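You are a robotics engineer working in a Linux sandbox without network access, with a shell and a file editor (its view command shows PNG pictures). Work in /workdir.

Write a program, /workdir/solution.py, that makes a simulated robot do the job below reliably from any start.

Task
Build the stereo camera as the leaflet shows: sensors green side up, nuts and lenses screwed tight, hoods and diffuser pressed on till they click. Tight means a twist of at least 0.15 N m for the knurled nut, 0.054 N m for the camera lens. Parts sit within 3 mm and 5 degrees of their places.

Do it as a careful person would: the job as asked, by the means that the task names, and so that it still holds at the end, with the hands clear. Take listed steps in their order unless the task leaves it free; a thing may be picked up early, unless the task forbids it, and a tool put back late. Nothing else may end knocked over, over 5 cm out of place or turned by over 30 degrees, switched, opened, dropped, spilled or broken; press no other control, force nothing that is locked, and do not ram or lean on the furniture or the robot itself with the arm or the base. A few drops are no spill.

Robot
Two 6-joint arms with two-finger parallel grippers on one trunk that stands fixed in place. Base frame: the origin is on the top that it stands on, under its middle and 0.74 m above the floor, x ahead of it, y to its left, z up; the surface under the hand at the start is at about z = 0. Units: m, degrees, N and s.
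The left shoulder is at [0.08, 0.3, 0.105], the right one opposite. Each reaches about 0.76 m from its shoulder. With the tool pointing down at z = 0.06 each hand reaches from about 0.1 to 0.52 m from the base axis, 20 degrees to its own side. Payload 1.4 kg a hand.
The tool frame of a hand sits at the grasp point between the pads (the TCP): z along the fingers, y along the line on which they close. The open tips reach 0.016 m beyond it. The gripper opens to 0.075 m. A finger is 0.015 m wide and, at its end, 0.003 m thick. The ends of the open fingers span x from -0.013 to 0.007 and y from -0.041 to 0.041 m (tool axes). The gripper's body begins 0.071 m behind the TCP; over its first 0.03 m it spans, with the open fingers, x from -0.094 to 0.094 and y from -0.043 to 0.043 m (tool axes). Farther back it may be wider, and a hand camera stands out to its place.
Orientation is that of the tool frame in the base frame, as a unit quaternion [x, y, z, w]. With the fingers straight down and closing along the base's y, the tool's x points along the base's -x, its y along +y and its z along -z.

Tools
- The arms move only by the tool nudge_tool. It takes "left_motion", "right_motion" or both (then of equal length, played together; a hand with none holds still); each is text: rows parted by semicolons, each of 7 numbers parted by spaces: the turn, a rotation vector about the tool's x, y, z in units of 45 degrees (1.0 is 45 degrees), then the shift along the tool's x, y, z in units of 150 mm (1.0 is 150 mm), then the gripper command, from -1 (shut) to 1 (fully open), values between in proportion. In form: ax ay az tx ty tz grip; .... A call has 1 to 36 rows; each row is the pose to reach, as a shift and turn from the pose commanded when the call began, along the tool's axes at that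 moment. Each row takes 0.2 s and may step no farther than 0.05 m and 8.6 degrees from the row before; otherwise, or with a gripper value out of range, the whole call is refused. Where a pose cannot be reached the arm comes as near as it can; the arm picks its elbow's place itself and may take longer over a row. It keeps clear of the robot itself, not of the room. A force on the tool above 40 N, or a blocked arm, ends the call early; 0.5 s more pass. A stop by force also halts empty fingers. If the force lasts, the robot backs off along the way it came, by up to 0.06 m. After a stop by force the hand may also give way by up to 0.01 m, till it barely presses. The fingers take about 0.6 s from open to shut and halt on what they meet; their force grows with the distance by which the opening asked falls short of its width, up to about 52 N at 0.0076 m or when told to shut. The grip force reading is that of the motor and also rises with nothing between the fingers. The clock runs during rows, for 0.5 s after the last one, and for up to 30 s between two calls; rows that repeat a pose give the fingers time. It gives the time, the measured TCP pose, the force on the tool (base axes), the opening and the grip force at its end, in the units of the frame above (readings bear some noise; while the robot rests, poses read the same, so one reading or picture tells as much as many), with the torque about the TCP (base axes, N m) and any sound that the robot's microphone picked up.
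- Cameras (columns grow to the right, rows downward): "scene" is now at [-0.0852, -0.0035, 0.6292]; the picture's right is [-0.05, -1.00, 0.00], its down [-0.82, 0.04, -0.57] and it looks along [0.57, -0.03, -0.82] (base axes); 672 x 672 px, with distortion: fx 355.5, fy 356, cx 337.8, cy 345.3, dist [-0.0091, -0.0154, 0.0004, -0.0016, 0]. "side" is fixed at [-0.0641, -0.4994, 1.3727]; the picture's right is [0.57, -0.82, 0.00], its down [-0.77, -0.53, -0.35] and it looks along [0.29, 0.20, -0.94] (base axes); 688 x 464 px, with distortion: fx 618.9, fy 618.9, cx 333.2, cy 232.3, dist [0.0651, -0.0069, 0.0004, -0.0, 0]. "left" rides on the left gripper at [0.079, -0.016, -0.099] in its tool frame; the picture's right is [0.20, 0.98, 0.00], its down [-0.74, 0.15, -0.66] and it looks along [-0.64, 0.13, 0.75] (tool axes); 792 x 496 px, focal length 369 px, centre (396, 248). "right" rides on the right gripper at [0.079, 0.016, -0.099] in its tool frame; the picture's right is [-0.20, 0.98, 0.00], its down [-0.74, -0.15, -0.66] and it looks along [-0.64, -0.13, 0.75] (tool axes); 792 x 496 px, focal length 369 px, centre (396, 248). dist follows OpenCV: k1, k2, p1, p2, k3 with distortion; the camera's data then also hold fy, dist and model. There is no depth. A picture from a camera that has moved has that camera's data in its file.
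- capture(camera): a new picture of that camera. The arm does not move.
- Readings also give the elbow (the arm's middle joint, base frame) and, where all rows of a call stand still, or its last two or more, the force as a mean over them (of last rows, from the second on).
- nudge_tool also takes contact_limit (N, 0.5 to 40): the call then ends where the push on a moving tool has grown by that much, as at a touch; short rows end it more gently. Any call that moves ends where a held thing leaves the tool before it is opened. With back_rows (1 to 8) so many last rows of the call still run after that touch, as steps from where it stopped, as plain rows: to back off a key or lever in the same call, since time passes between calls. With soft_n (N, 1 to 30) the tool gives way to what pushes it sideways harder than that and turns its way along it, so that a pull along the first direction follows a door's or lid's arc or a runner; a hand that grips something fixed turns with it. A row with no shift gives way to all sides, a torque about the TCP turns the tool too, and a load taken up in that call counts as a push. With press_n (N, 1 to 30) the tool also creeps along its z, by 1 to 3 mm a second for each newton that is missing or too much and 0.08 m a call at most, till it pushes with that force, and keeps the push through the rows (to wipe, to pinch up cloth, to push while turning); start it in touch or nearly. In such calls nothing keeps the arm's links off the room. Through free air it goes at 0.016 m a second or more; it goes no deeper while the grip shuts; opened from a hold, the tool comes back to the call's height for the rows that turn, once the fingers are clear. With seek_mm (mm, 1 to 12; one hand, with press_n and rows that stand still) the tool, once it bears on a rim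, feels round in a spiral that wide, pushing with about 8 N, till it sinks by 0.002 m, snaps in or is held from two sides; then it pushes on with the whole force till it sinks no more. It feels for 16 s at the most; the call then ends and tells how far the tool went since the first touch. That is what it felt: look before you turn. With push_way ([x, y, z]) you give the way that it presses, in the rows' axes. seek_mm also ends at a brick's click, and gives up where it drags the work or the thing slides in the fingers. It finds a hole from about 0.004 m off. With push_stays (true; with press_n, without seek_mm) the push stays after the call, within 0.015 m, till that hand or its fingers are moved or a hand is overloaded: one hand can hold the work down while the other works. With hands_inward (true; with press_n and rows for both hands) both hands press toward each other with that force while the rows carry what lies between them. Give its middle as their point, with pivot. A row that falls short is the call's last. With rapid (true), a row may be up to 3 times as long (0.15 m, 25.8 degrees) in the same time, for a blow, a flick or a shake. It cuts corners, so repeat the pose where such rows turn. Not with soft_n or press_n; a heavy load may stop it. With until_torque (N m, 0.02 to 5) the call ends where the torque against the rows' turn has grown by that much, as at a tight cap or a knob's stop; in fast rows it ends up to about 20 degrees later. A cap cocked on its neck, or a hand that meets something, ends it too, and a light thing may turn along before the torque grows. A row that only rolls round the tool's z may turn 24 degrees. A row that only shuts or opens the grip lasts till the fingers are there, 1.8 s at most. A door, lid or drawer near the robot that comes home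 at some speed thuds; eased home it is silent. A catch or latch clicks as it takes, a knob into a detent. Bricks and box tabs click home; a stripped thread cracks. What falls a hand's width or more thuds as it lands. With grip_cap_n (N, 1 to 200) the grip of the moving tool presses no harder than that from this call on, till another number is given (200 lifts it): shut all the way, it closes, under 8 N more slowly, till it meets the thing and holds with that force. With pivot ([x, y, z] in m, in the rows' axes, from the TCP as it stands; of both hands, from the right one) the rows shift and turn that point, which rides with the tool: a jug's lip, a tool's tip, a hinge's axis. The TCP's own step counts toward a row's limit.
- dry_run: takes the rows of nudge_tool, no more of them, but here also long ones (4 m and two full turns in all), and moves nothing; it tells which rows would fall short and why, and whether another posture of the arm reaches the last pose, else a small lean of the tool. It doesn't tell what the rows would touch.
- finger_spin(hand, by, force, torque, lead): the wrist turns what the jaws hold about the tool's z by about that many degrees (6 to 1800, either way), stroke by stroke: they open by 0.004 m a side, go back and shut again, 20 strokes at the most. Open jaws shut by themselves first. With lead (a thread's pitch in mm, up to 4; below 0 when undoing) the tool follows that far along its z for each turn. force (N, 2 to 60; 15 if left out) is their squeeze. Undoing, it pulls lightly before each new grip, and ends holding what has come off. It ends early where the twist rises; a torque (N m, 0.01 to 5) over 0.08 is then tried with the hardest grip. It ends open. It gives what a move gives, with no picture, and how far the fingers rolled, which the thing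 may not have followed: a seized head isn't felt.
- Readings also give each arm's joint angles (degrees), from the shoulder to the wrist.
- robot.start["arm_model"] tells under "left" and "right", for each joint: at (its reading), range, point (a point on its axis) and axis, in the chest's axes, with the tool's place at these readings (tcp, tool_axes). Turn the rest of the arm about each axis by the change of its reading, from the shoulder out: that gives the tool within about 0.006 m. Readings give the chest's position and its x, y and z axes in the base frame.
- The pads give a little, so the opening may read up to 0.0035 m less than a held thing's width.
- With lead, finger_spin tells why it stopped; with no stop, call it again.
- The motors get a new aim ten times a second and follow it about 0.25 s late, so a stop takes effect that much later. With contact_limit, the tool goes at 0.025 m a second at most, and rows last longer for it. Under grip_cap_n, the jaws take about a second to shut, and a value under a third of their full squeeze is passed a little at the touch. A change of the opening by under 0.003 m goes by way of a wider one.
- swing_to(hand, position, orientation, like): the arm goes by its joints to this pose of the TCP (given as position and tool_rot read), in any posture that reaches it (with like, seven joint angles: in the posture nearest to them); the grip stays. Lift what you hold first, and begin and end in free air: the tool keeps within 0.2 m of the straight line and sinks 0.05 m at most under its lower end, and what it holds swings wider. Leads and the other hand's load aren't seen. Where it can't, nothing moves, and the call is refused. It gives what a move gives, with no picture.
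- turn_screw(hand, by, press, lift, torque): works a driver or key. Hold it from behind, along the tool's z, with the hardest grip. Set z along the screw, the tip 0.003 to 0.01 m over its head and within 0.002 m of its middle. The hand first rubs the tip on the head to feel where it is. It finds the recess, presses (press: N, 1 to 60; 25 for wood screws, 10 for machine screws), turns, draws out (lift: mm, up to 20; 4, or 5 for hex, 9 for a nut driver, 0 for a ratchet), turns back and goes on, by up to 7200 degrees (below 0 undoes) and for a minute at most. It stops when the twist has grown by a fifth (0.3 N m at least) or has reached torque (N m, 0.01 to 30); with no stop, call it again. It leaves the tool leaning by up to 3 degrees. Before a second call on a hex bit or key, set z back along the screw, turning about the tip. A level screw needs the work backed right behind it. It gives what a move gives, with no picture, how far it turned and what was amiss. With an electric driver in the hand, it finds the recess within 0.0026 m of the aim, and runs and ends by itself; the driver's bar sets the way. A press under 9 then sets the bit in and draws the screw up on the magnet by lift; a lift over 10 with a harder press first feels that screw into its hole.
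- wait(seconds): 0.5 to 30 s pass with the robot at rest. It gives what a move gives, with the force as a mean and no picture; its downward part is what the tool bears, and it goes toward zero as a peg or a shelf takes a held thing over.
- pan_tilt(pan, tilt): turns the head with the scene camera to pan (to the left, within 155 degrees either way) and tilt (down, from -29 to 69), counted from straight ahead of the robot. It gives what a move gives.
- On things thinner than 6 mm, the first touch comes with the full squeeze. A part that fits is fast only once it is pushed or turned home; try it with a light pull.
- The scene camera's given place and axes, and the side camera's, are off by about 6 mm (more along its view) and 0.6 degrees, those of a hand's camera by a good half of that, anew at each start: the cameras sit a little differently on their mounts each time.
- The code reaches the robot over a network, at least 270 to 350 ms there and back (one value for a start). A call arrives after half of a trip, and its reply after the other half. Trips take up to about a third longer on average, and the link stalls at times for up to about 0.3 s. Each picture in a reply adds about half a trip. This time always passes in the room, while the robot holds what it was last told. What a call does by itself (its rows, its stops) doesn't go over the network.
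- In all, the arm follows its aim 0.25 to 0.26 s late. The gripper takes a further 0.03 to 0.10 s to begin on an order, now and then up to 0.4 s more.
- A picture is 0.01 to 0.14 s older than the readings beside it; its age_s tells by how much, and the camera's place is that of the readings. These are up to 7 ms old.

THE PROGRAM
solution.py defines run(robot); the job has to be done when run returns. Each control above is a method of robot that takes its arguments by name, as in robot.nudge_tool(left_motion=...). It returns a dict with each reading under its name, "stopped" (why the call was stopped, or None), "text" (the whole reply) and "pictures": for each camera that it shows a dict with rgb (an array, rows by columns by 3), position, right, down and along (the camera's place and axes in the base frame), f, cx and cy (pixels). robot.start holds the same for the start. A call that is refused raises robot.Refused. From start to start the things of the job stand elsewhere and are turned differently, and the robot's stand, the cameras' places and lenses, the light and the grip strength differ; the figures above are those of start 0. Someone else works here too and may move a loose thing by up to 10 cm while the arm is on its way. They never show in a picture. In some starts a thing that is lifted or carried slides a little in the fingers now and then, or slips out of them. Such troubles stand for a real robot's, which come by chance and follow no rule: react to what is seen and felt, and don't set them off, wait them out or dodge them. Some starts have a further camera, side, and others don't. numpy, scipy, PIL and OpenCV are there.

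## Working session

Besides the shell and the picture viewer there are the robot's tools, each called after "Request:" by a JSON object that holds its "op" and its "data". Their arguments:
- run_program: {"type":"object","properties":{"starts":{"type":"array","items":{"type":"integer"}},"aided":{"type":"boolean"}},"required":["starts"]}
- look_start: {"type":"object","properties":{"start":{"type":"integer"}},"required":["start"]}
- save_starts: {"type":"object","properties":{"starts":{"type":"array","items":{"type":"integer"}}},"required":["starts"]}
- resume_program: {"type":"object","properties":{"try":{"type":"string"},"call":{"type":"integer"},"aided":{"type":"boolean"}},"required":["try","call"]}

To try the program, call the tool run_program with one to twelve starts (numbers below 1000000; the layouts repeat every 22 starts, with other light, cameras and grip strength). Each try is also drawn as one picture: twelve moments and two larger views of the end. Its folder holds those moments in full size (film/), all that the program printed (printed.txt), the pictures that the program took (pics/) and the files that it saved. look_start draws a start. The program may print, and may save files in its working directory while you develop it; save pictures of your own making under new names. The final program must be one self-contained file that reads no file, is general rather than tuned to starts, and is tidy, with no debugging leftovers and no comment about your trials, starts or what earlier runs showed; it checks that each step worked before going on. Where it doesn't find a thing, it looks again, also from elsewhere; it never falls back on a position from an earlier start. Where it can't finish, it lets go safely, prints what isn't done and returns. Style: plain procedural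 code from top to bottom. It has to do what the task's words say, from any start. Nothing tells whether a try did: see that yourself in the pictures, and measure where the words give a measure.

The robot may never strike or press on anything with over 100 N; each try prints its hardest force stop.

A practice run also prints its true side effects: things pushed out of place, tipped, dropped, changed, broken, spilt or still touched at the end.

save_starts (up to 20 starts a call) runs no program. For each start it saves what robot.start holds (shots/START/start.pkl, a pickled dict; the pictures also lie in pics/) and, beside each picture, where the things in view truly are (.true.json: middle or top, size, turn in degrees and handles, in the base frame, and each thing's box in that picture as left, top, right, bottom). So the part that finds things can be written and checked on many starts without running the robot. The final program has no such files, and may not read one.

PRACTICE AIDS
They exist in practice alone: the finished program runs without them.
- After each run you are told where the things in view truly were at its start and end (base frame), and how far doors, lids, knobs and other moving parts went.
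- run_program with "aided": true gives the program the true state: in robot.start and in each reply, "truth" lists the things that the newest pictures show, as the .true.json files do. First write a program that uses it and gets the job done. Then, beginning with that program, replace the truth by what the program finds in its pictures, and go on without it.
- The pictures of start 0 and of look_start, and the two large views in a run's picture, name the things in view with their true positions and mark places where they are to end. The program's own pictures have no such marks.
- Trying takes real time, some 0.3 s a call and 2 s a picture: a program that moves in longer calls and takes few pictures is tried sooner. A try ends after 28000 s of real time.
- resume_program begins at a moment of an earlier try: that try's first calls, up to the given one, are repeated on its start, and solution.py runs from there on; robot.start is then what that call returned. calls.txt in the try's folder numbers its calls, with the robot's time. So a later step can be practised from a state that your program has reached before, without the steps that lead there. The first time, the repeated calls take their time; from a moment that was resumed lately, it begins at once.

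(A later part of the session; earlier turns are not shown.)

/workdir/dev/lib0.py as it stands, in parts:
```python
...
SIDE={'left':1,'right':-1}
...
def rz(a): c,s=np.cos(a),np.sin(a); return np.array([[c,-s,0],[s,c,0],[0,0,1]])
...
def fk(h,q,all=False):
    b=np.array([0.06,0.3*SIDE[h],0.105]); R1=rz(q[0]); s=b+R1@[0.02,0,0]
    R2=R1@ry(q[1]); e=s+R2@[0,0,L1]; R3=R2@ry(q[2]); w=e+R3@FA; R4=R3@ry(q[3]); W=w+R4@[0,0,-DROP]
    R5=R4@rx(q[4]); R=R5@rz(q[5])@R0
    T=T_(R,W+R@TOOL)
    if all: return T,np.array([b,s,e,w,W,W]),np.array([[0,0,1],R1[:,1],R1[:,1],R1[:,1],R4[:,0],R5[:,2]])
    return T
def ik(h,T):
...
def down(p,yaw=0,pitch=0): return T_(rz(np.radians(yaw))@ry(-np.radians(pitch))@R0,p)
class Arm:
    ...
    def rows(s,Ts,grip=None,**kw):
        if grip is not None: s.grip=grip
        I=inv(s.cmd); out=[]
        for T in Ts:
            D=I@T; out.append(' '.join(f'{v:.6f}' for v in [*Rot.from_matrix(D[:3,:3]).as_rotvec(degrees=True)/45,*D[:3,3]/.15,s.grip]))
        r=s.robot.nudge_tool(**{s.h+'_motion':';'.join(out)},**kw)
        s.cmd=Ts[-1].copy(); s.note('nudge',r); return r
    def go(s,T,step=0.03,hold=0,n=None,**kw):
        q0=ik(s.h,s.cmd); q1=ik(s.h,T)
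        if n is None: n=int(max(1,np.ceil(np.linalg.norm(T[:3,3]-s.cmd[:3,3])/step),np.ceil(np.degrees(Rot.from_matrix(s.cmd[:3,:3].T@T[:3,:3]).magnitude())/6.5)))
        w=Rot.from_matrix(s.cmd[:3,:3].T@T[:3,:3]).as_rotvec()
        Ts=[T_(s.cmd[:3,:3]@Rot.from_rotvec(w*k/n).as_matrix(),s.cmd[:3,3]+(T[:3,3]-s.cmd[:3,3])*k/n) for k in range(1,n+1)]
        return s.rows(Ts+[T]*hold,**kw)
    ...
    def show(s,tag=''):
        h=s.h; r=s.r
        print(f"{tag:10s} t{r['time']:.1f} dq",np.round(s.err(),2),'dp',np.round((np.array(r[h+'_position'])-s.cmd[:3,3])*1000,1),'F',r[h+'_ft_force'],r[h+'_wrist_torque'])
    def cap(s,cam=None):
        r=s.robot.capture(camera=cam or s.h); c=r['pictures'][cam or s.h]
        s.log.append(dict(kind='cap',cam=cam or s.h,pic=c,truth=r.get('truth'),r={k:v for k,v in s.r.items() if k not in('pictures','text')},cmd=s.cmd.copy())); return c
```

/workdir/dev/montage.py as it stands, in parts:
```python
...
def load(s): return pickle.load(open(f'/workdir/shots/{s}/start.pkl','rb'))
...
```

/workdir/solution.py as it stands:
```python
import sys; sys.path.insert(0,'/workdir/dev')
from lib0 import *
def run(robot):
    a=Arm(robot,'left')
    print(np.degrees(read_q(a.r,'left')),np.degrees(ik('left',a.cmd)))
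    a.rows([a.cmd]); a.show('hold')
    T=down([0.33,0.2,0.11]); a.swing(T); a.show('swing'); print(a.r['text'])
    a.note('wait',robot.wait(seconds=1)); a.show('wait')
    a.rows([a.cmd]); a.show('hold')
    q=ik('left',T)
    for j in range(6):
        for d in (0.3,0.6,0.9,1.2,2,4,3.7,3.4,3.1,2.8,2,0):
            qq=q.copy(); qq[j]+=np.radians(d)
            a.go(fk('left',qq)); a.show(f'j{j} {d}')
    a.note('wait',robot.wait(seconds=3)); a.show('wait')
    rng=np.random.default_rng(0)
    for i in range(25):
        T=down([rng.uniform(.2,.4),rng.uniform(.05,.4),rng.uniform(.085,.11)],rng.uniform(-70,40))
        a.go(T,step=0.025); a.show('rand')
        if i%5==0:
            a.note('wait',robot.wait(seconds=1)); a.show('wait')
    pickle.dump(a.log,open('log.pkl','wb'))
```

```bash
cd /workdir; ls -l --time-style=full-iso runs/004_start1*/{solution.py,log.pkl}; grep -E "^(j|hold|swing|wait|\[)" runs/004_start13/printed.txt | head -78 | cut -c1-105
```

```text
-rw-r--r-- 1 agent agent 133706 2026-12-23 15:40:23.164492860 +0000 runs/004_start13/log.pkl
-rw-r--r-- 1 agent agent    967 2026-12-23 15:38:21.729327695 +0000 runs/004_start13/solution.py
-rw-r--r-- 1 agent agent 133706 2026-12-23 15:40:29.223680803 +0000 runs/004_start18/log.pkl
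-rw-r--r-- 1 agent agent    967 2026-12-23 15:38:22.035106152 +0000 runs/004_start18/solution.py
[ -0.4  25.2 -14.2  -9.8  -0.3   0.4] [ -0.4201  25.1172 -14.1361  -9.8377  -0.3521   0.4166]
hold       t0.9 dq [-0.03  0.   -0.   -0.   -0.    0.03] dp [ 0.  -0.2  0. ] F [0.2, 0.2, -0.4] [-0.01, -
swing      t2.1 dq [ 0.29  0.52 -0.51  0.11 -0.4  -0.63] dp [ 1.9  0.2 -0.4] F [1.1, -0.6, 0.8] [-0.01, 0
wait       t3.9 dq [ 0.18  0.53 -0.5   0.15 -0.18 -0.18] dp [ 1.7  0.  -0.5] F [1.0, -0.4, -0.2] [0.01, 0
hold       t4.9 dq [ 0.17  0.51 -0.48  0.15 -0.18 -0.17] dp [ 1.6  0.  -0.5] F [0.4, -0.3, 0.3] [-0.01, 0
j0 0.3     t5.9 dq [-0.09  0.5  -0.46  0.15 -0.18 -0.21] dp [ 1.1 -1.2 -0.5] F [0.6, -0.2, 0.4] [-0.06, 0
j0 0.6     t6.9 dq [-0.08  0.49 -0.47  0.17 -0.18 -0.18] dp [ 1.1 -1.1 -0.4] F [1.0, 0.4, 0.2] [-0.01, -0
j0 0.9     t7.9 dq [-0.    0.46 -0.25  0.09 -0.21 -0.21] dp [ 0.6 -0.7 -1.1] F [1.1, -1.1, 0.8] [-0.01, -
j0 1.2     t8.9 dq [-0.22  0.06  0.05 -0.04 -0.14 -0.06] dp [-0.5 -1.4 -0.5] F [0.8, -0.8, 0.7] [0.0, 0.0
j0 2       t9.9 dq [-0.12  0.16  0.    0.02 -0.18 -0.17] dp [-0.4 -0.9 -0.7] F [0.2, -0.3, 0.6] [-0.02, 0
j0 4       t10.9 dq [-0.16  0.25 -0.15  0.12 -0.06 -0.17] dp [-0.1 -0.9 -0.5] F [-0.2, -0.6, -0.1] [0.01,
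j0 3.7     t11.9 dq [ 0.04  0.19 -0.08  0.11 -0.06 -0.07] dp [-0.1  0.1 -0.5] F [-0.1, -0.3, 0.5] [0.01, 
j0 3.4     t12.9 dq [ 0.27 -0.01  0.08 -0.07  0.   -0.  ] dp [ 0.3  1.3 -0.3] F [1.5, -0.4, 0.9] [0.0, 0.
j0 3.1     t13.9 dq [ 0.27  0.11 -0.02  0.02 -0.03 -0.05] dp [ 0.4  1.3 -0.4] F [0.8, 0.6, 0.1] [-0.03, 0
j0 2.8     t14.9 dq [ 0.29  0.06  0.06 -0.04 -0.14 -0.11] dp [ 0.2  1.1 -0.5] F [2.0, 0.5, -0.1] [-0.02, 
j0 2       t15.9 dq [ 0.37  0.1  -0.08  0.06 -0.14 -0.2 ] dp [ 0.6  1.5 -0.1] F [-0.4, -0.2, 0.7] [0.01, 
j0 0       t16.9 dq [ 0.31  0.03  0.1  -0.05 -0.14 -0.08] dp [ 0.2  1.2 -0.5] F [0.1, -0.5, -1.2] [0.0, 0
j1 0.3     t17.9 dq [ 0.29 -0.3   0.14 -0.17 -0.11 -0.06] dp [0.5 1.1 0.8] F [-0.3, 0.8, 1.1] [-0.02, 0.0
j1 0.6     t18.9 dq [ 0.12 -0.17  0.07  0.    0.08  0.11] dp [-0.   0.8  0.5] F [0.1, -0.2, -0.1] [0.0, 0
j1 0.9     t19.9 dq [ 0.12 -0.47  0.08 -0.14  0.01 -0.01] dp [0.5 0.5 1.8] F [0.8, 0.6, 0.2] [0.01, 0.02,
j1 1.2     t20.9 dq [ 0.22 -0.16 -0.14  0.04 -0.06 -0.1 ] dp [0.8 0.8 1.3] F [-0.5, 0.8, 0.0] [-0.02, 0.0
j1 2       t21.9 dq [ 0.17 -0.4   0.    0.07 -0.05 -0.06] dp [-0.   0.8  1.9] F [-1.0, 0.6, -0.5] [-0.02,
j1 4       t22.9 dq [ 0.14 -0.43  0.04  0.12  0.02 -0.02] dp [-0.3  0.9  2. ] F [-1.6, 0.3, -0.5] [0.02, 
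j1 3.7     t23.8 dq [ 0.11 -0.11  0.08  0.06  0.02  0.01] dp [-0.4  0.7  0.3] F [0.2, 0.4, -0.2] [-0.02, 
j1 3.4     t24.9 dq [0.1  0.17 0.09 0.08 0.02 0.01] dp [-0.5  0.7 -1. ] F [0.0, 0.0, -0.3] [0.0, -0.04, 0
j1 3.1     t25.8 dq [ 0.14  0.29  0.02  0.07 -0.02  0.09] dp [-0.2  0.7 -1.3] F [1.1, -0.2, 0.2] [0.01, 0
j1 2.8     t26.8 dq [ 0.13  0.53 -0.05  0.2  -0.02 -0.02] dp [-0.4  0.8 -2.1] F [0.7, -0.6, 0.0] [-0.01, 
j1 2       t27.8 dq [0.07 0.34 0.03 0.06 0.07 0.05] dp [-0.2  0.6 -1.7] F [0.9, 0.0, 1.1] [-0.02, 0.0, -0
j1 0       t28.8 dq [ 0.06  0.07  0.14 -0.1  -0.03  0.05] dp [-0.1  0.2 -0.9] F [0.8, -0.1, 0.6] [0.0, 0.
j2 0.3     t29.9 dq [-0.03 -0.03  0.16 -0.07  0.    0.14] dp [-0.4 -0.1 -0.5] F [-0.7, 0.8, 0.3] [-0.04, 
j2 0.6     t30.9 dq [ 0.34 -0.1  -0.    0.06 -0.17 -0.  ] dp [0.2 1.2 0.6] F [-2.3, 0.6, -1.1] [-0.02, -0
j2 0.9     t31.9 dq [ 0.22 -0.24  0.14 -0.1  -0.1   0.01] dp [0.1 0.8 0.6] F [1.7, -1.3, 0.3] [0.0, 0.04,
j2 1.2     t32.9 dq [-0.   -0.05 -0.29  0.26  0.12  0.23] dp [0.3 0.1 1.4] F [-0.1, 0.0, 0.0] [-0.02, 0.0
j2 2       t33.9 dq [ 0.11 -0.08 -0.37  0.15  0.06  0.23] dp [1.2 0.2 1.8] F [0.2, -0.3, 0.6] [0.02, -0.0
j2 4       t34.9 dq [ 0.14 -0.11  0.15  0.06  0.02  0.2 ] dp [-0.6  0.8  0. ] F [-1.0, 1.0, -0.5] [0.03, 
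j2 3.7     t35.9 dq [-0.   -0.03  0.35  0.08  0.01  0.12] dp [-1.8  0.5 -1. ] F [-1.0, 0.5, 0.1] [-0.02, 
j2 3.4     t36.9 dq [ 0.12 -0.1   0.64 -0.09 -0.02  0.11] dp [-2.3  1.1 -1.8] F [-1.4, 0.7, -0.1] [0.0, 0
j2 3.1     t37.9 dq [-0.05 -0.13  0.28  0.    0.04  0.16] dp [-1.3  0.2 -0.4] F [0.6, 0.6, -1.3] [0.02, -
j2 2.8     t38.9 dq [-0.1  -0.06  0.15  0.08  0.25  0.11] dp [-0.9  0.5 -0.2] F [1.3, 0.5, 0.2] [-0.01, 0
j2 2       t39.9 dq [ 0.02 -0.04  0.25  0.11  0.1   0.21] dp [-1.4  0.7 -0.6] F [-0.7, 0.0, -0.6] [0.0, 0
j2 0       t40.9 dq [ 0.03  0.06  0.08  0.11  0.04 -0.03] dp [-0.7  0.5 -0.5] F [-1.6, 0.0, -0.8] [0.01, 
j3 0.3     t41.9 dq [-0.02  0.03  0.09 -0.17  0.04  0.02] dp [ 0.3 -0.1 -0.6] F [1.2, -0.5, 0.3] [-0.02, 
j3 0.6     t42.9 dq [ 0.15 -0.02  0.03  0.11  0.01 -0.04] dp [-0.3  0.9  0. ] F [-0.9, -0.1, -0.7] [0.0, 
j3 0.9     t43.9 dq [ 0.12 -0.05  0.05 -0.18  0.01 -0.01] dp [ 0.7  0.5 -0.1] F [-0.5, -0.7, 0.3] [-0.01,
j3 1.2     t44.9 dq [ 0.18 -0.07  0.02 -0.07  0.02 -0.06] dp [0.5 0.9 0.2] F [-0.7, -0.1, -0.4] [0.0, -0.
j3 2       t45.9 dq [ 0.21  0.13 -0.24  0.28  0.03 -0.09] dp [0.3 1.2 0.5] F [0.5, -0.6, 0.1] [-0.01, -0.
j3 4       t46.8 dq [ 0.18  0.1  -0.02 -0.34  0.03 -0.18] dp [ 1.8  0.5 -0.7] F [1.3, -0.6, 0.2] [0.0, 0.
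j3 3.7     t47.8 dq [ 0.22  0.04  0.05 -0.06  0.02 -0.1 ] dp [ 0.4  1.1 -0.4] F [0.2, -1.0, 0.4] [-0.03, 
j3 3.4     t48.8 dq [0.   0.09 0.02 0.27 0.12 0.  ] dp [-1.   0.7 -0.2] F [-0.9, 0.0, -1.4] [-0.04, -0.02
j3 3.1     t49.8 dq [ 0.01  0.02  0.11  0.28  0.08 -0.01] dp [-1.5  0.8 -0.2] F [-0.3, 0.4, -0.4] [0.03, 
j3 2.8     t50.8 dq [ 0.02  0.08  0.03  0.24  0.08 -0.02] dp [-1.   0.7 -0.2] F [0.6, 0.7, 0.0] [0.01, -0
j3 2       t51.8 dq [ 0.06 -0.03  0.15  0.06  0.03 -0.06] dp [-0.7  0.7 -0.3] F [-0.7, 0.4, -0.7] [0.0, 0
j3 0       t52.8 dq [-0.01  0.04  0.09  0.02  0.07  0.01] dp [-0.4  0.3 -0.5] F [1.1, 0.2, -0.8] [0.0, -0
j4 0.3     t53.8 dq [ 0.1  -0.01  0.15 -0.14 -0.3  -0.1 ] dp [-0.2 -0.2 -0.5] F [-0.3, 0.1, -1.1] [-0.01,
j4 0.6     t54.8 dq [ 0.2   0.13 -0.05  0.13 -0.31 -0.08] dp [-0.2  0.2 -0.3] F [-0.4, 0.4, -1.2] [-0.02,
j4 0.9     t55.8 dq [ 0.03  0.08 -0.    0.02 -0.21 -0.03] dp [-0.2 -0.4 -0.3] F [0.3, -0.2, 0.5] [-0.04, 
j4 1.2     t56.8 dq [ 0.22  0.03  0.06  0.01 -0.51 -0.1 ] dp [-0.4 -0.2 -0.3] F [0.2, 0.3, 0.5] [0.0, 0.0
j4 2       t57.8 dq [ 0.22 -0.04  0.14 -0.09 -0.44 -0.1 ] dp [-0.3 -0.  -0.3] F [0.7, -0.7, 0.1] [-0.04, 
j4 4       t58.8 dq [-0.08  0.08  0.03  0.05 -0.08 -0.03] dp [-0.5 -0.5 -0.5] F [-0.4, -0.3, 0.0] [-0.03,
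j4 3.7     t59.8 dq [-0.08  0.07  0.04  0.02  0.11 -0.03] dp [-0.3  0.  -0.5] F [-1.2, -0.6, 0.4] [0.01, 
j4 3.4     t60.8 dq [-0.09  0.13 -0.01 -0.06  0.19 -0.13] dp [ 0.3  0.1 -0.6] F [0.2, 0.1, -0.5] [0.03, 0
j4 3.1     t61.8 dq [-0.11  0.09  0.04 -0.07  0.49 -0.12] dp [ 0.4  0.9 -0.6] F [1.0, 0.1, -0.4] [0.01, 0
j4 2.8     t62.8 dq [-0.08  0.05  0.07 -0.14  0.57 -0.15] dp [ 0.6  1.2 -0.6] F [0.1, 0.0, 1.2] [0.05, 0.
j4 2       t63.8 dq [-0.07  0.12 -0.02  0.01  0.25 -0.04] dp [ 0.1  0.4 -0.5] F [-0.4, -0.7, -0.1] [0.0, 
j4 0       t64.8 dq [-0.15  0.09 -0.02  0.14  0.29 -0.07] dp [-0.5  0.3 -0.3] F [0.4, -0.8, -0.2] [0.03, 
j5 0.3     t65.8 dq [ 0.09  0.09  0.    0.05  0.07 -0.16] dp [-0.   0.8 -0.4] F [0.6, 0.0, -0.3] [0.02, 0
j5 0.6     t66.8 dq [ 0.05  0.11 -0.01  0.07  0.18 -0.19] dp [-0.   1.  -0.5] F [0.5, -0.1, 1.4] [-0.01, 
j5 0.9     t67.8 dq [ 0.07  0.08  0.03  0.06  0.18 -0.17] dp [-0.1  1.1 -0.5] F [-0.6, -0.4, -1.3] [-0.06
j5 1.2     t68.8 dq [-0.09  0.17 -0.1   0.11  0.18 -0.19] dp [-0.   0.2 -0.4] F [1.3, 0.4, 0.5] [0.0, 0.0
j5 2       t69.8 dq [ 0.09  0.16 -0.09  0.11  0.18 -0.37] dp [ 0.3  1.2 -0.4] F [0.0, 0.8, -0.5] [0.02, 0
j5 4       t70.8 dq [ 0.01  0.09 -0.01  0.1   0.18 -0.57] dp [-0.2  1.1 -0.4] F [-0.8, 0.1, -0.8] [-0.01,
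j5 3.7     t71.8 dq [ 0.04  0.1  -0.02  0.1   0.18 -0.07] dp [-0.1  0.8 -0.4] F [0.4, 0.0, 1.1] [0.01, 0.
j5 3.4     t72.8 dq [-0.03  0.11 -0.02  0.1   0.18  0.18] dp [-0.2  0.3 -0.4] F [0.3, 0.5, 0.6] [0.02, 0.
j5 3.1     t73.8 dq [-0.04  0.09 -0.01  0.1   0.18  0.15] dp [-0.3  0.3 -0.4] F [0.2, 0.5, 0.3] [0.03, 0.
j5 2.8     t74.8 dq [-0.11  0.1  -0.01  0.1   0.18  0.17] dp [-0.4 -0.1 -0.4] F [0.6, -0.5, 0.8] [-0.03, 
j5 2       t75.8 dq [-0.1   0.1  -0.01  0.09  0.18  0.39] dp [-0.3 -0.2 -0.4] F [0.2, 0.2, 0.0] [-0.02, 0
j5 0       t76.8 dq [-0.08  0.11 -0.01  0.18  0.15  0.43] dp [-0.7 -0.1 -0.4] F [0.1, -0.1, 0.0] [-0.02, 
wait       t80.6 dq [-0.1   0.03  0.07  0.08  0.18  0.44] dp [-0.6 -0.1 -0.4] F [0.1, 0.0, -0.5] [0.0, 0.
```

```bash
cd /workdir; cat >> dev/lib0.py <<'E'
LIM=np.radians([[-145,145],[-85,115],[-85,83],[-176,-3],[-86,86],[-116,116]])
def ok(h,T):
    q=ik(h,T); return q is not None and bool(np.all(q>LIM[:,0]) and np.all(q<LIM[:,1]))
def goj(a,T,hold=0):
    q0=ik(a.h,a.cmd); q1=ik(a.h,T)
    for n in range(1,36):
        Ts=[fk(a.h,q0+(q1-q0)*k/n) for k in range(n+1)]
        if all(np.linalg.norm(A[:3,3]-B[:3,3])<0.035 and np.degrees(Rot.from_matrix(A[:3,:3].T@B[:3,:3]).magnitude())<8 for A,B in zip(Ts,Ts[1:])): break
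    return a.rows(Ts[1:]+[T]*hold)
def tofile():
    import sys; sys.stdout=open('out.txt','w',buffering=1)
E
cat > solution.py <<'E'
import sys; sys.path.insert(0,'/workdir/dev')
from lib0 import *
def run(robot):
    tofile()
    A={h:Arm(robot,h) for h in SIDE}
    def view(h,p,z,yaw,pitch=0,back=0.0,tag=''):
        a=A[h]
        T=down([p[0],p[1],z],yaw,pitch); T[:3,3]+=rz(np.radians(yaw))@[back,0,0]
        if not ok(h,T): print('unreachable',tag,p,z,yaw,pitch); return
        up=a.cmd.copy(); 
        if np.linalg.norm(T[:2,3]-up[:2,3])>0.01:
            up[2,3]=max(up[2,3],0.09)
            if ok(h,up): a.go(up)
            U=T.copy(); U[2,3]=max(z,0.09)
            if ok(h,U): goj(a,U)
        a.go(T,hold=1); a.cap(); a.log[-1]['tag']=tag; a.show(tag)
    L='left'
    for tag,p,h in [('filter',(0.343,0.35),0.018),('holder',(0.244,0.306),.024),('board',(0.161,0.414),.008),('front',(0.276,0.19),.023),('nut',(0.207,0.133),.015)]:
        az=np.degrees(np.arctan2(p[1]-.3,p[0]-.06))
        view(L,p,h+0.025,az,0,0.03,tag)
        view(L,p,h+0.04,az+(-50 if tag!='front' else -70),30,0.05,tag)
    view(L,(0.469,0.31),0.075,0,20,0.0,'spacer')
    view(L,(0.495,0.258),0.08,-10,25,0.0,'proj')
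    for p,z,yaw,pitch in [((0.376,0.136),0.13,-20,0),((0.376,0.136),0.08,0,0),((0.376,0.19),0.08,-60,0),((0.376,0.08),0.08,-90,0),((0.376,0.136),0.08,-120,0),((0.376,0.2),0.08,60,0),((0.42,0.136),0.15,-20,20),((0.44,0.21),0.09,0,40),((0.44,0.1),0.09,0,40),((0.376,0.1),0.09,-90,30),((0.36,0.136),0.1,-20,-20),((0.36,0.16),0.1,30,0)]:
        view(L,p,z,yaw,pitch,0.02,'back')
    goj(A[L],down([0.2,0.5,0.12],50))
    R='right'
    for tag,p,h in [('hood',(0.31,-0.272),0.036),('lens',(0.247,-0.153),.033),('diff',(0.27,-0.06),.015),('block',(0.34,-0.15),.02)]:
        az=np.degrees(np.arctan2(p[1]+.3,p[0]-.06))
        view(R,p,h+0.025,az,0,0.03,tag)
        view(R,p,h+0.04,az+30,30,0.05,tag)
    for p,z,yaw,pitch in [((0.37,0.03),0.08,50,0),((0.37,0.05),0.08,100,0),((0.37,0.1),0.12,50,20),((0.37,0.1),0.09,90,30),((0.37,0.1),0.09,10,30)]:
        view(R,p,z,yaw,pitch,0.0,'back')
    pickle.dump({h:a.log for h,a in A.items()},open('log.pkl','wb'))
E
```

```text
(no output)
```

Request:
{"op": "run_program", "data": {"starts": [13], "aided": true}}

```text
start 13: the program ran to its end; ended at 171 s after 129 calls; force stops 0; side effects: none; picture: runs/005_start13/film.png
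truly, at the start (base frame, m): camera back plate middle [0.376, 0.136, 0.027], turned -93.0 degrees; sensor board middle [0.543, 0.423, 0.004], turned 53.0 degrees; light filter middle [0.329, 0.385, 0.016], turned -68.0 degrees; lens holder middle [0.244, 0.306, 0.012], turned -14.0 degrees; brass spacer middle [0.469, 0.31, 0.015], turned 29.0 degrees; light filter middle [0.356, 0.316, 0.016], turned -68.0 degrees; lens holder middle [0.31, 0.518, 0.012], turned -32.0 degrees; brass spacer middle [0.49, -0.074, 0.015], turned 149.0 degrees; blue projector middle [0.495, 0.258, 0.023], turned 61.0 degrees; orange front plate middle [0.276, 0.133, 0.019], turned -87.0 degrees; knurled nut middle [0.207, 0.133, 0.008], turned 87.0 degrees; camera lens middle [0.474, -0.028, 0.017], turned -144.0 degrees; lens hood middle [0.31, -0.272, 0.018], turned -125.0 degrees; knurled nut middle [0.44, -0.083, 0.008], turned 127.0 degrees; camera lens middle [0.247, -0.153, 0.017], turned -40.0 degrees; lens hood middle [0.457, -0.182, 0.018], turned 127.0 degrees
truly, at the end (base frame, m): camera back plate middle [0.376, 0.136, 0.027], turned -93.0 degrees; sensor board middle [0.543, 0.423, 0.004], turned 53.0 degrees; light filter middle [0.329, 0.385, 0.016], turned -68.0 degrees; lens holder middle [0.244, 0.306, 0.012], turned -14.0 degrees; brass spacer middle [0.469, 0.31, 0.015], turned 29.0 degrees; sensor board middle [0.161, 0.414, 0.004], turned -90.0 degrees; light filter middle [0.356, 0.316, 0.016], turned -68.0 degrees; lens holder middle [0.31, 0.518, 0.012], turned -32.0 degrees; brass spacer middle [0.49, -0.074, 0.015], turned 149.0 degrees; blue projector middle [0.495, 0.258, 0.023], turned 61.0 degrees; orange front plate middle [0.276, 0.133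, 0.019], turned -87.0 degrees; knurled nut middle [0.207, 0.133, 0.008], turned 87.0 degrees; camera lens middle [0.474, -0.028, 0.017], turned -144.0 degrees; lens hood middle [0.31, -0.272, 0.018], turned -125.0 degrees; knurled nut middle [0.44, -0.083, 0.008], turned 127.0 degrees; camera lens middle [0.247, -0.153, 0.017], turned -40.0 degrees
```

```bash
cd /workdir; cut -c1-100 runs/005_start13/out.txt | grep -vE "^(back|filter|holder|board|front|nut) "; cat > dev/sheet.py <<'E'
import cv2,numpy as np
def sheet(ims,cols,path,scale=1,labels=None):
    ims=[cv2.resize(np.ascontiguousarray(i),None,fx=scale,fy=scale,interpolation=cv2.INTER_CUBIC if scale>1 else cv2.INTER_AREA) for i in ims]
    H=max(i.shape[0] for i in ims); W=max(i.shape[1] for i in ims)
    rows=(len(ims)+cols-1)//cols; out=np.zeros((rows*H,cols*W,3),np.uint8)
    for k,i in enumerate(ims):
        if i.ndim==2: i=np.dstack([i]*3)
        y,x=k//cols*H,k%cols*W; out[y:y+i.shape[0],x:x+i.shape[1]]=i
        cv2.putText(out,str(labels[k] if labels else k),(x+4,y+16),0,.55,(255,255,0),1,cv2.LINE_AA)
    cv2.imwrite(path,out[:,:,::-1])
E
python3 - <<'E'
import sys,pickle; sys.path.insert(0,'/workdir/dev')
from sheet import *
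L=pickle.load(open('/workdir/runs/005_start13/log.pkl','rb'))
C=[e for h in L for e in L[h] if e['kind']=='cap']
print([(i,e['tag']) for i,e in enumerate(C)])
S=[(i,e) for i,e in enumerate(C) if e['tag']!='back']
sheet([e['pic']['rgb'][:330,150:650][::-1,::-1] for i,e in S],4,'/workdir/view/a.png',1,[i for i,e in S])
E
```

```text
  !! nudge None {'left_mean force': [0.03, 0.28, 0.16], 'right_mean force': [-0.01, -0.09, -0.14]}
spacer     t59.6 dq [-0.09 -0.22 -0.17  0.23 -0.19 -0.46] dp [ 0.  -0.8  2.2] F [-0.7, 1.3, 0.8] [-0
proj       t63.5 dq [ 0.06 -0.64  0.06  0.32  0.4   0.33] dp [-1.2  1.5  4. ] F [0.0, 0.0, -0.4] [-0
unreachable back (0.376, 0.136) 0.13 -20 0
  !! nudge None {'left_mean force': [-0.55, 0.03, -0.49], 'right_mean force': [0.25, 0.05, 0.18]}
  !! nudge None {'left_mean force': [-0.26, 0.02, -0.4], 'right_mean force': [0.05, -0.04, -0.1]}
  !! nudge None {'left_mean force': [0.98, -0.33, 0.11], 'right_mean force': [0.05, 0.22, 0.1]}
  !! nudge None {'left_mean force': [0.91, -0.16, 0.13], 'right_mean force': [0.13, -0.17, 0.07]}
  !! nudge None {'left_mean force': [-0.68, 0.54, -0.23], 'right_mean force': [-0.08, -0.03, 0.27]}
  !! nudge None {'left_mean force': [-0.54, 0.33, -0.44], 'right_mean force': [0.33, -0.09, 0.01]}
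  !! nudge None {'left_mean force': [-0.12, 0.0, -0.09], 'right_mean force': [0.14, 0.17, 0.01]}
unreachable back (0.36, 0.136) 0.1 -20 -20
  !! nudge None {'left_mean force': [-0.03, -0.23, -0.38], 'right_mean force': [-0.04, -0.05, 0.28]}
  !! nudge None {'left_mean force': [-0.39, 0.27, -0.08], 'right_mean force': [-0.13, 0.08, 0.01]}
  !! nudge None {'left_mean force': [0.68, 0.32, 0.21], 'right_mean force': [-0.28, -0.01, 0.12]}
hood       t123.7 dq [-0.   -0.08 -0.14 -0.23 -0.03 -0.08] dp [1.8 0.2 0.7] F [0.1, 0.2, 0.1] [0.02,
hood       t128.4 dq [-0.02 -0.24 -0.37  0.52 -0.49 -0.22] dp [ 0.1 -1.4  2.4] F [0.2, -0.7, -0.4] [
lens       t133.0 dq [-0.36 -0.27  0.11  0.02  0.43  0.61] dp [ 0.2 -0.9  0.8] F [0.8, 0.1, -0.3] [-
lens       t137.8 dq [-0.15 -0.59 -0.11  0.33 -0.54 -0.23] dp [ 1.  -1.9  2.7] F [-0.2, 0.6, -0.3] [
diff       t142.6 dq [-0.23 -0.14 -0.66  0.5   0.37  0.45] dp [1.4 0.6 3.5] F [-0.9, 0.7, 0.6] [0.0,
diff       t147.6 dq [-0.21 -0.09 -0.54  0.59 -0.28 -0.13] dp [ 2.  -0.9  2.6] F [-0.1, 0.7, -0.4] [
block      t153.0 dq [ 0.16 -0.52 -0.21  0.48  0.05 -0.1 ] dp [-0.9  0.8  4.1] F [-0.2, 1.2, 0.5] [0
block      t157.9 dq [-0.05 -0.28 -0.36  0.39 -0.3  -0.39] dp [ 0.8 -0.6  3. ] F [-0.3, -0.6, 0.0] [
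unreachable back (0.37, 0.03) 0.08 50 0
unreachable back (0.37, 0.05) 0.08 100 0
  !! nudge None {'left_mean force': [0.25, 0.11, 0.46], 'right_mean force': [-0.37, -0.2, 0.01]}
[(0, 'filter'), (1, 'filter'), (2, 'holder'), (3, 'holder'), (4, 'board'), (5, 'board'), (6, 'front'), (7, 'front'), (8, 'nut'), (9, 'nut'), (10, 'spacer'), (11, 'proj'), (12, 'back'), (13, 'back'), (14, 'back'), (15, 'back'), (16, 'back'), (17, 'back'), (18, 'back'), (19, 'back'), (20, 'back'), (21, 'back'), (22, 'hood'), (23, 'hood'), (24, 'lens'), (25, 'lens'), (26, 'diff'), (27, 'diff'), (28, 'block'), (29, 'block'), (30, 'back'), (31, 'back'), (32, 'back')]
```

View /workdir/view/a.png

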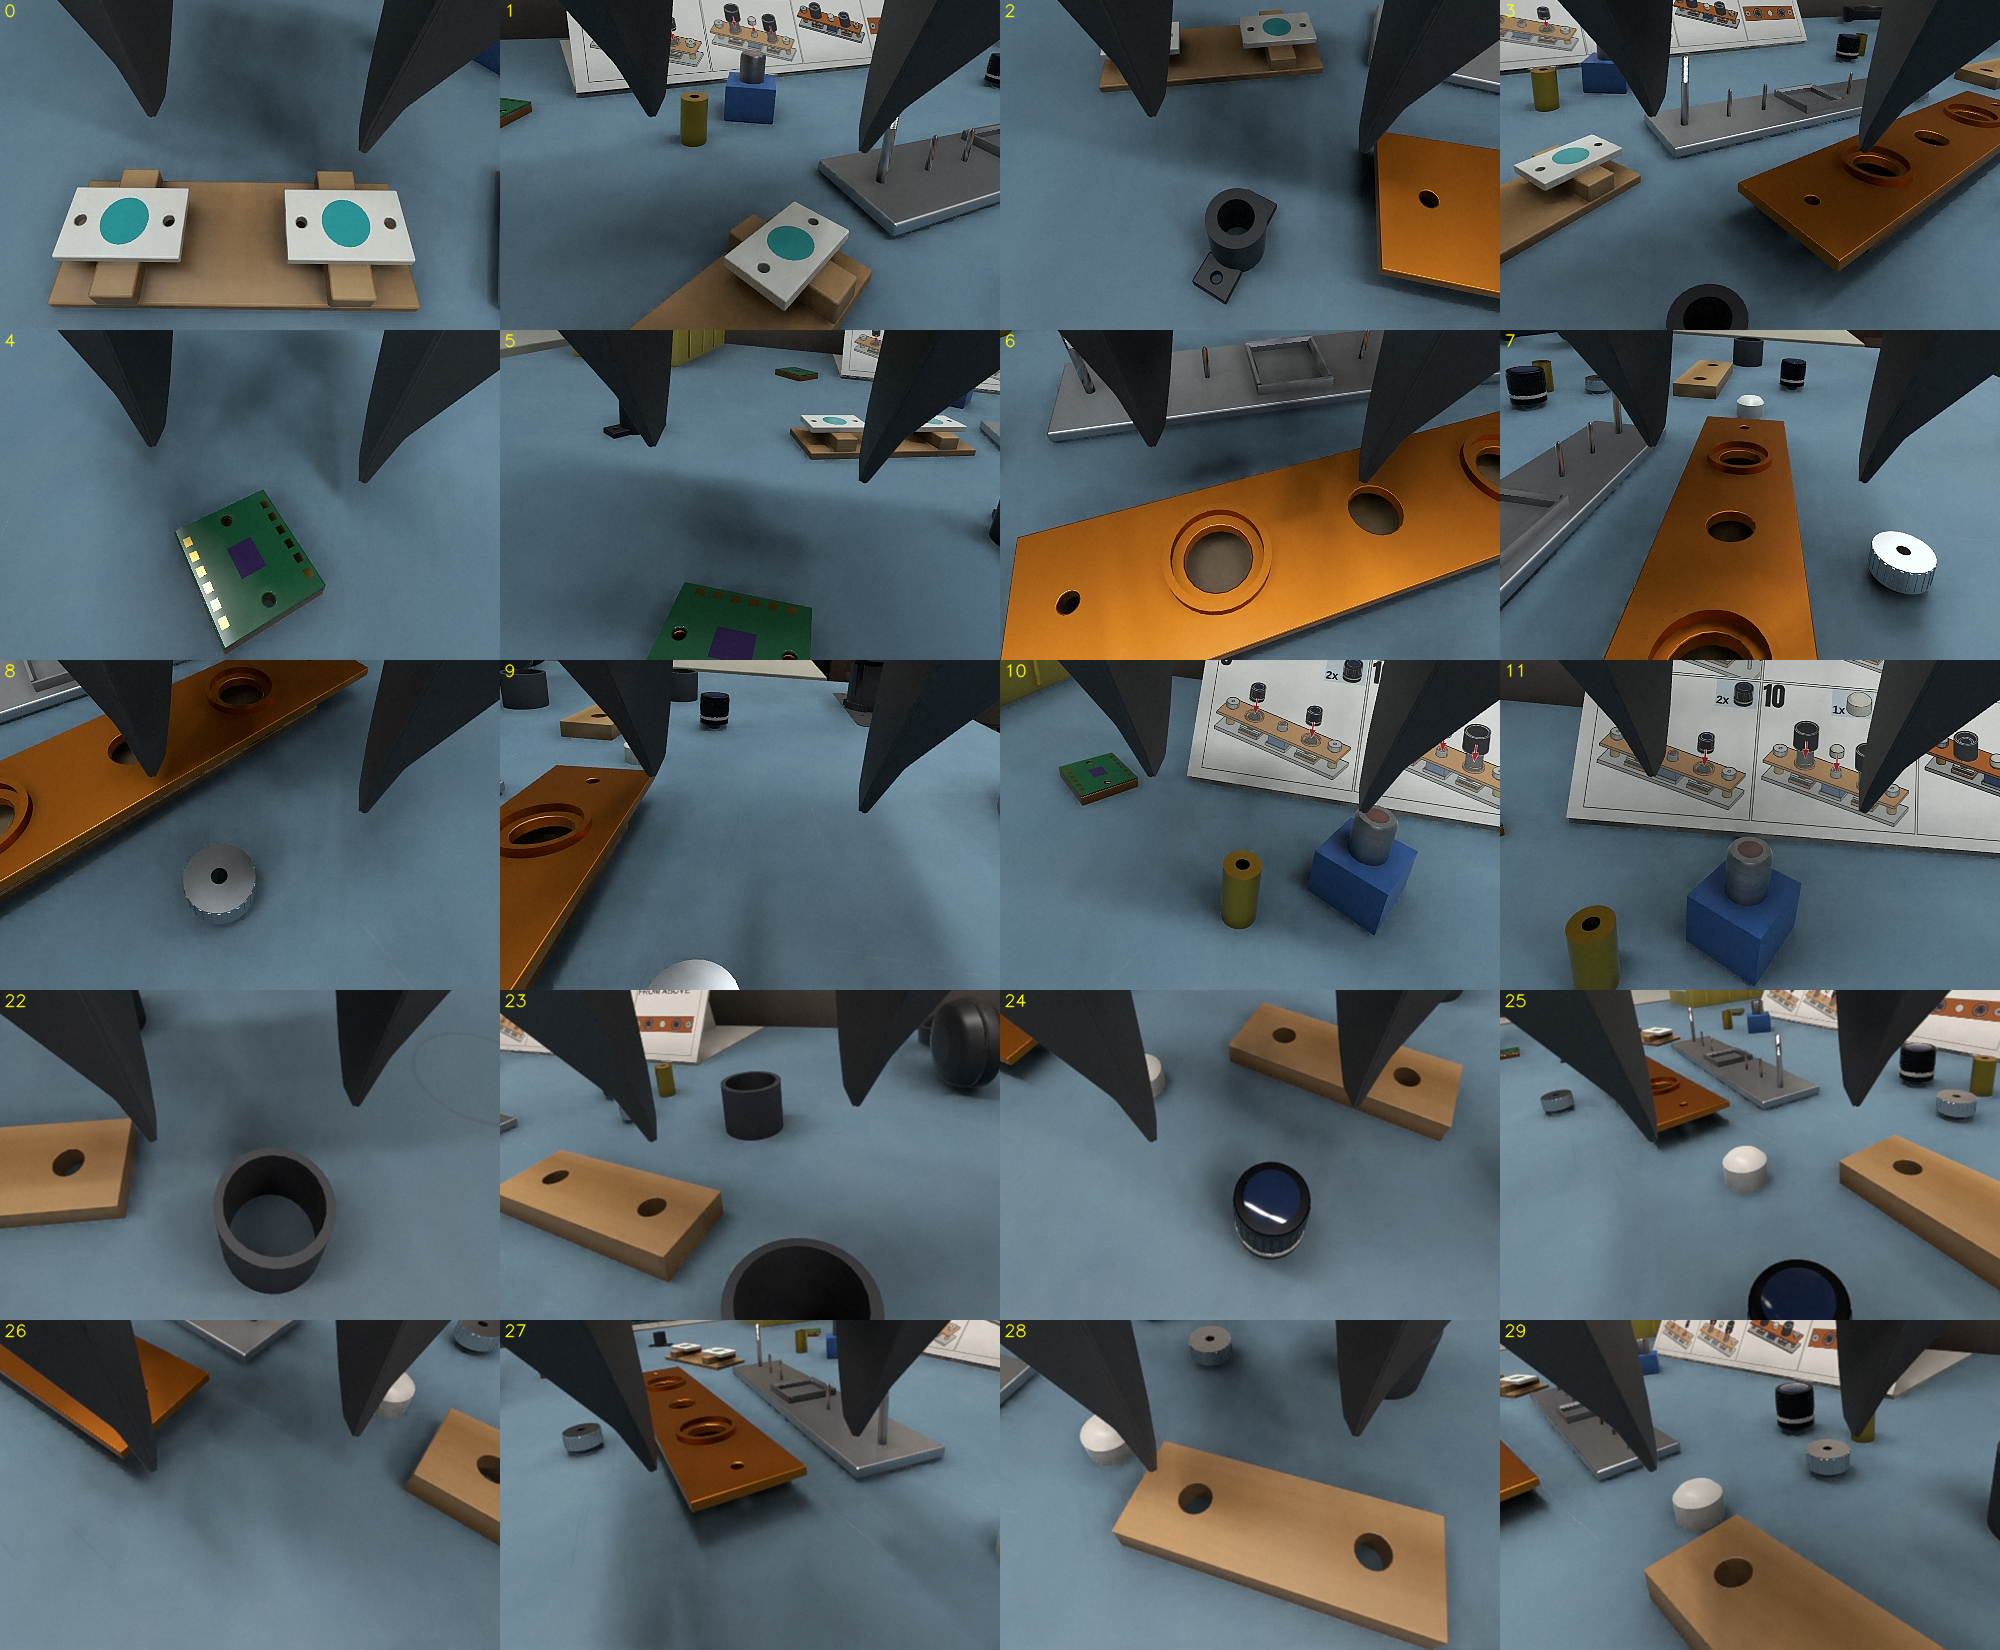

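```bash
cd /workdir; python3 - <<'E'
import sys,pickle; sys.path.insert(0,'/workdir/dev')
from sheet import *
L=pickle.load(open('/workdir/runs/005_start13/log.pkl','rb'))
C=[e for h in L for e in L[h] if e['kind']=='cap']
S=[(i,e) for i,e in enumerate(C) if i in (12,13,14,15,16,18,19,20,21,31)]
sheet([e['pic']['rgb'][:330][::-1,::-1] for i,e in S],2,'/workdir/view/a.png',1,[i for i,e in S])
E
```

```text
(no output)
```

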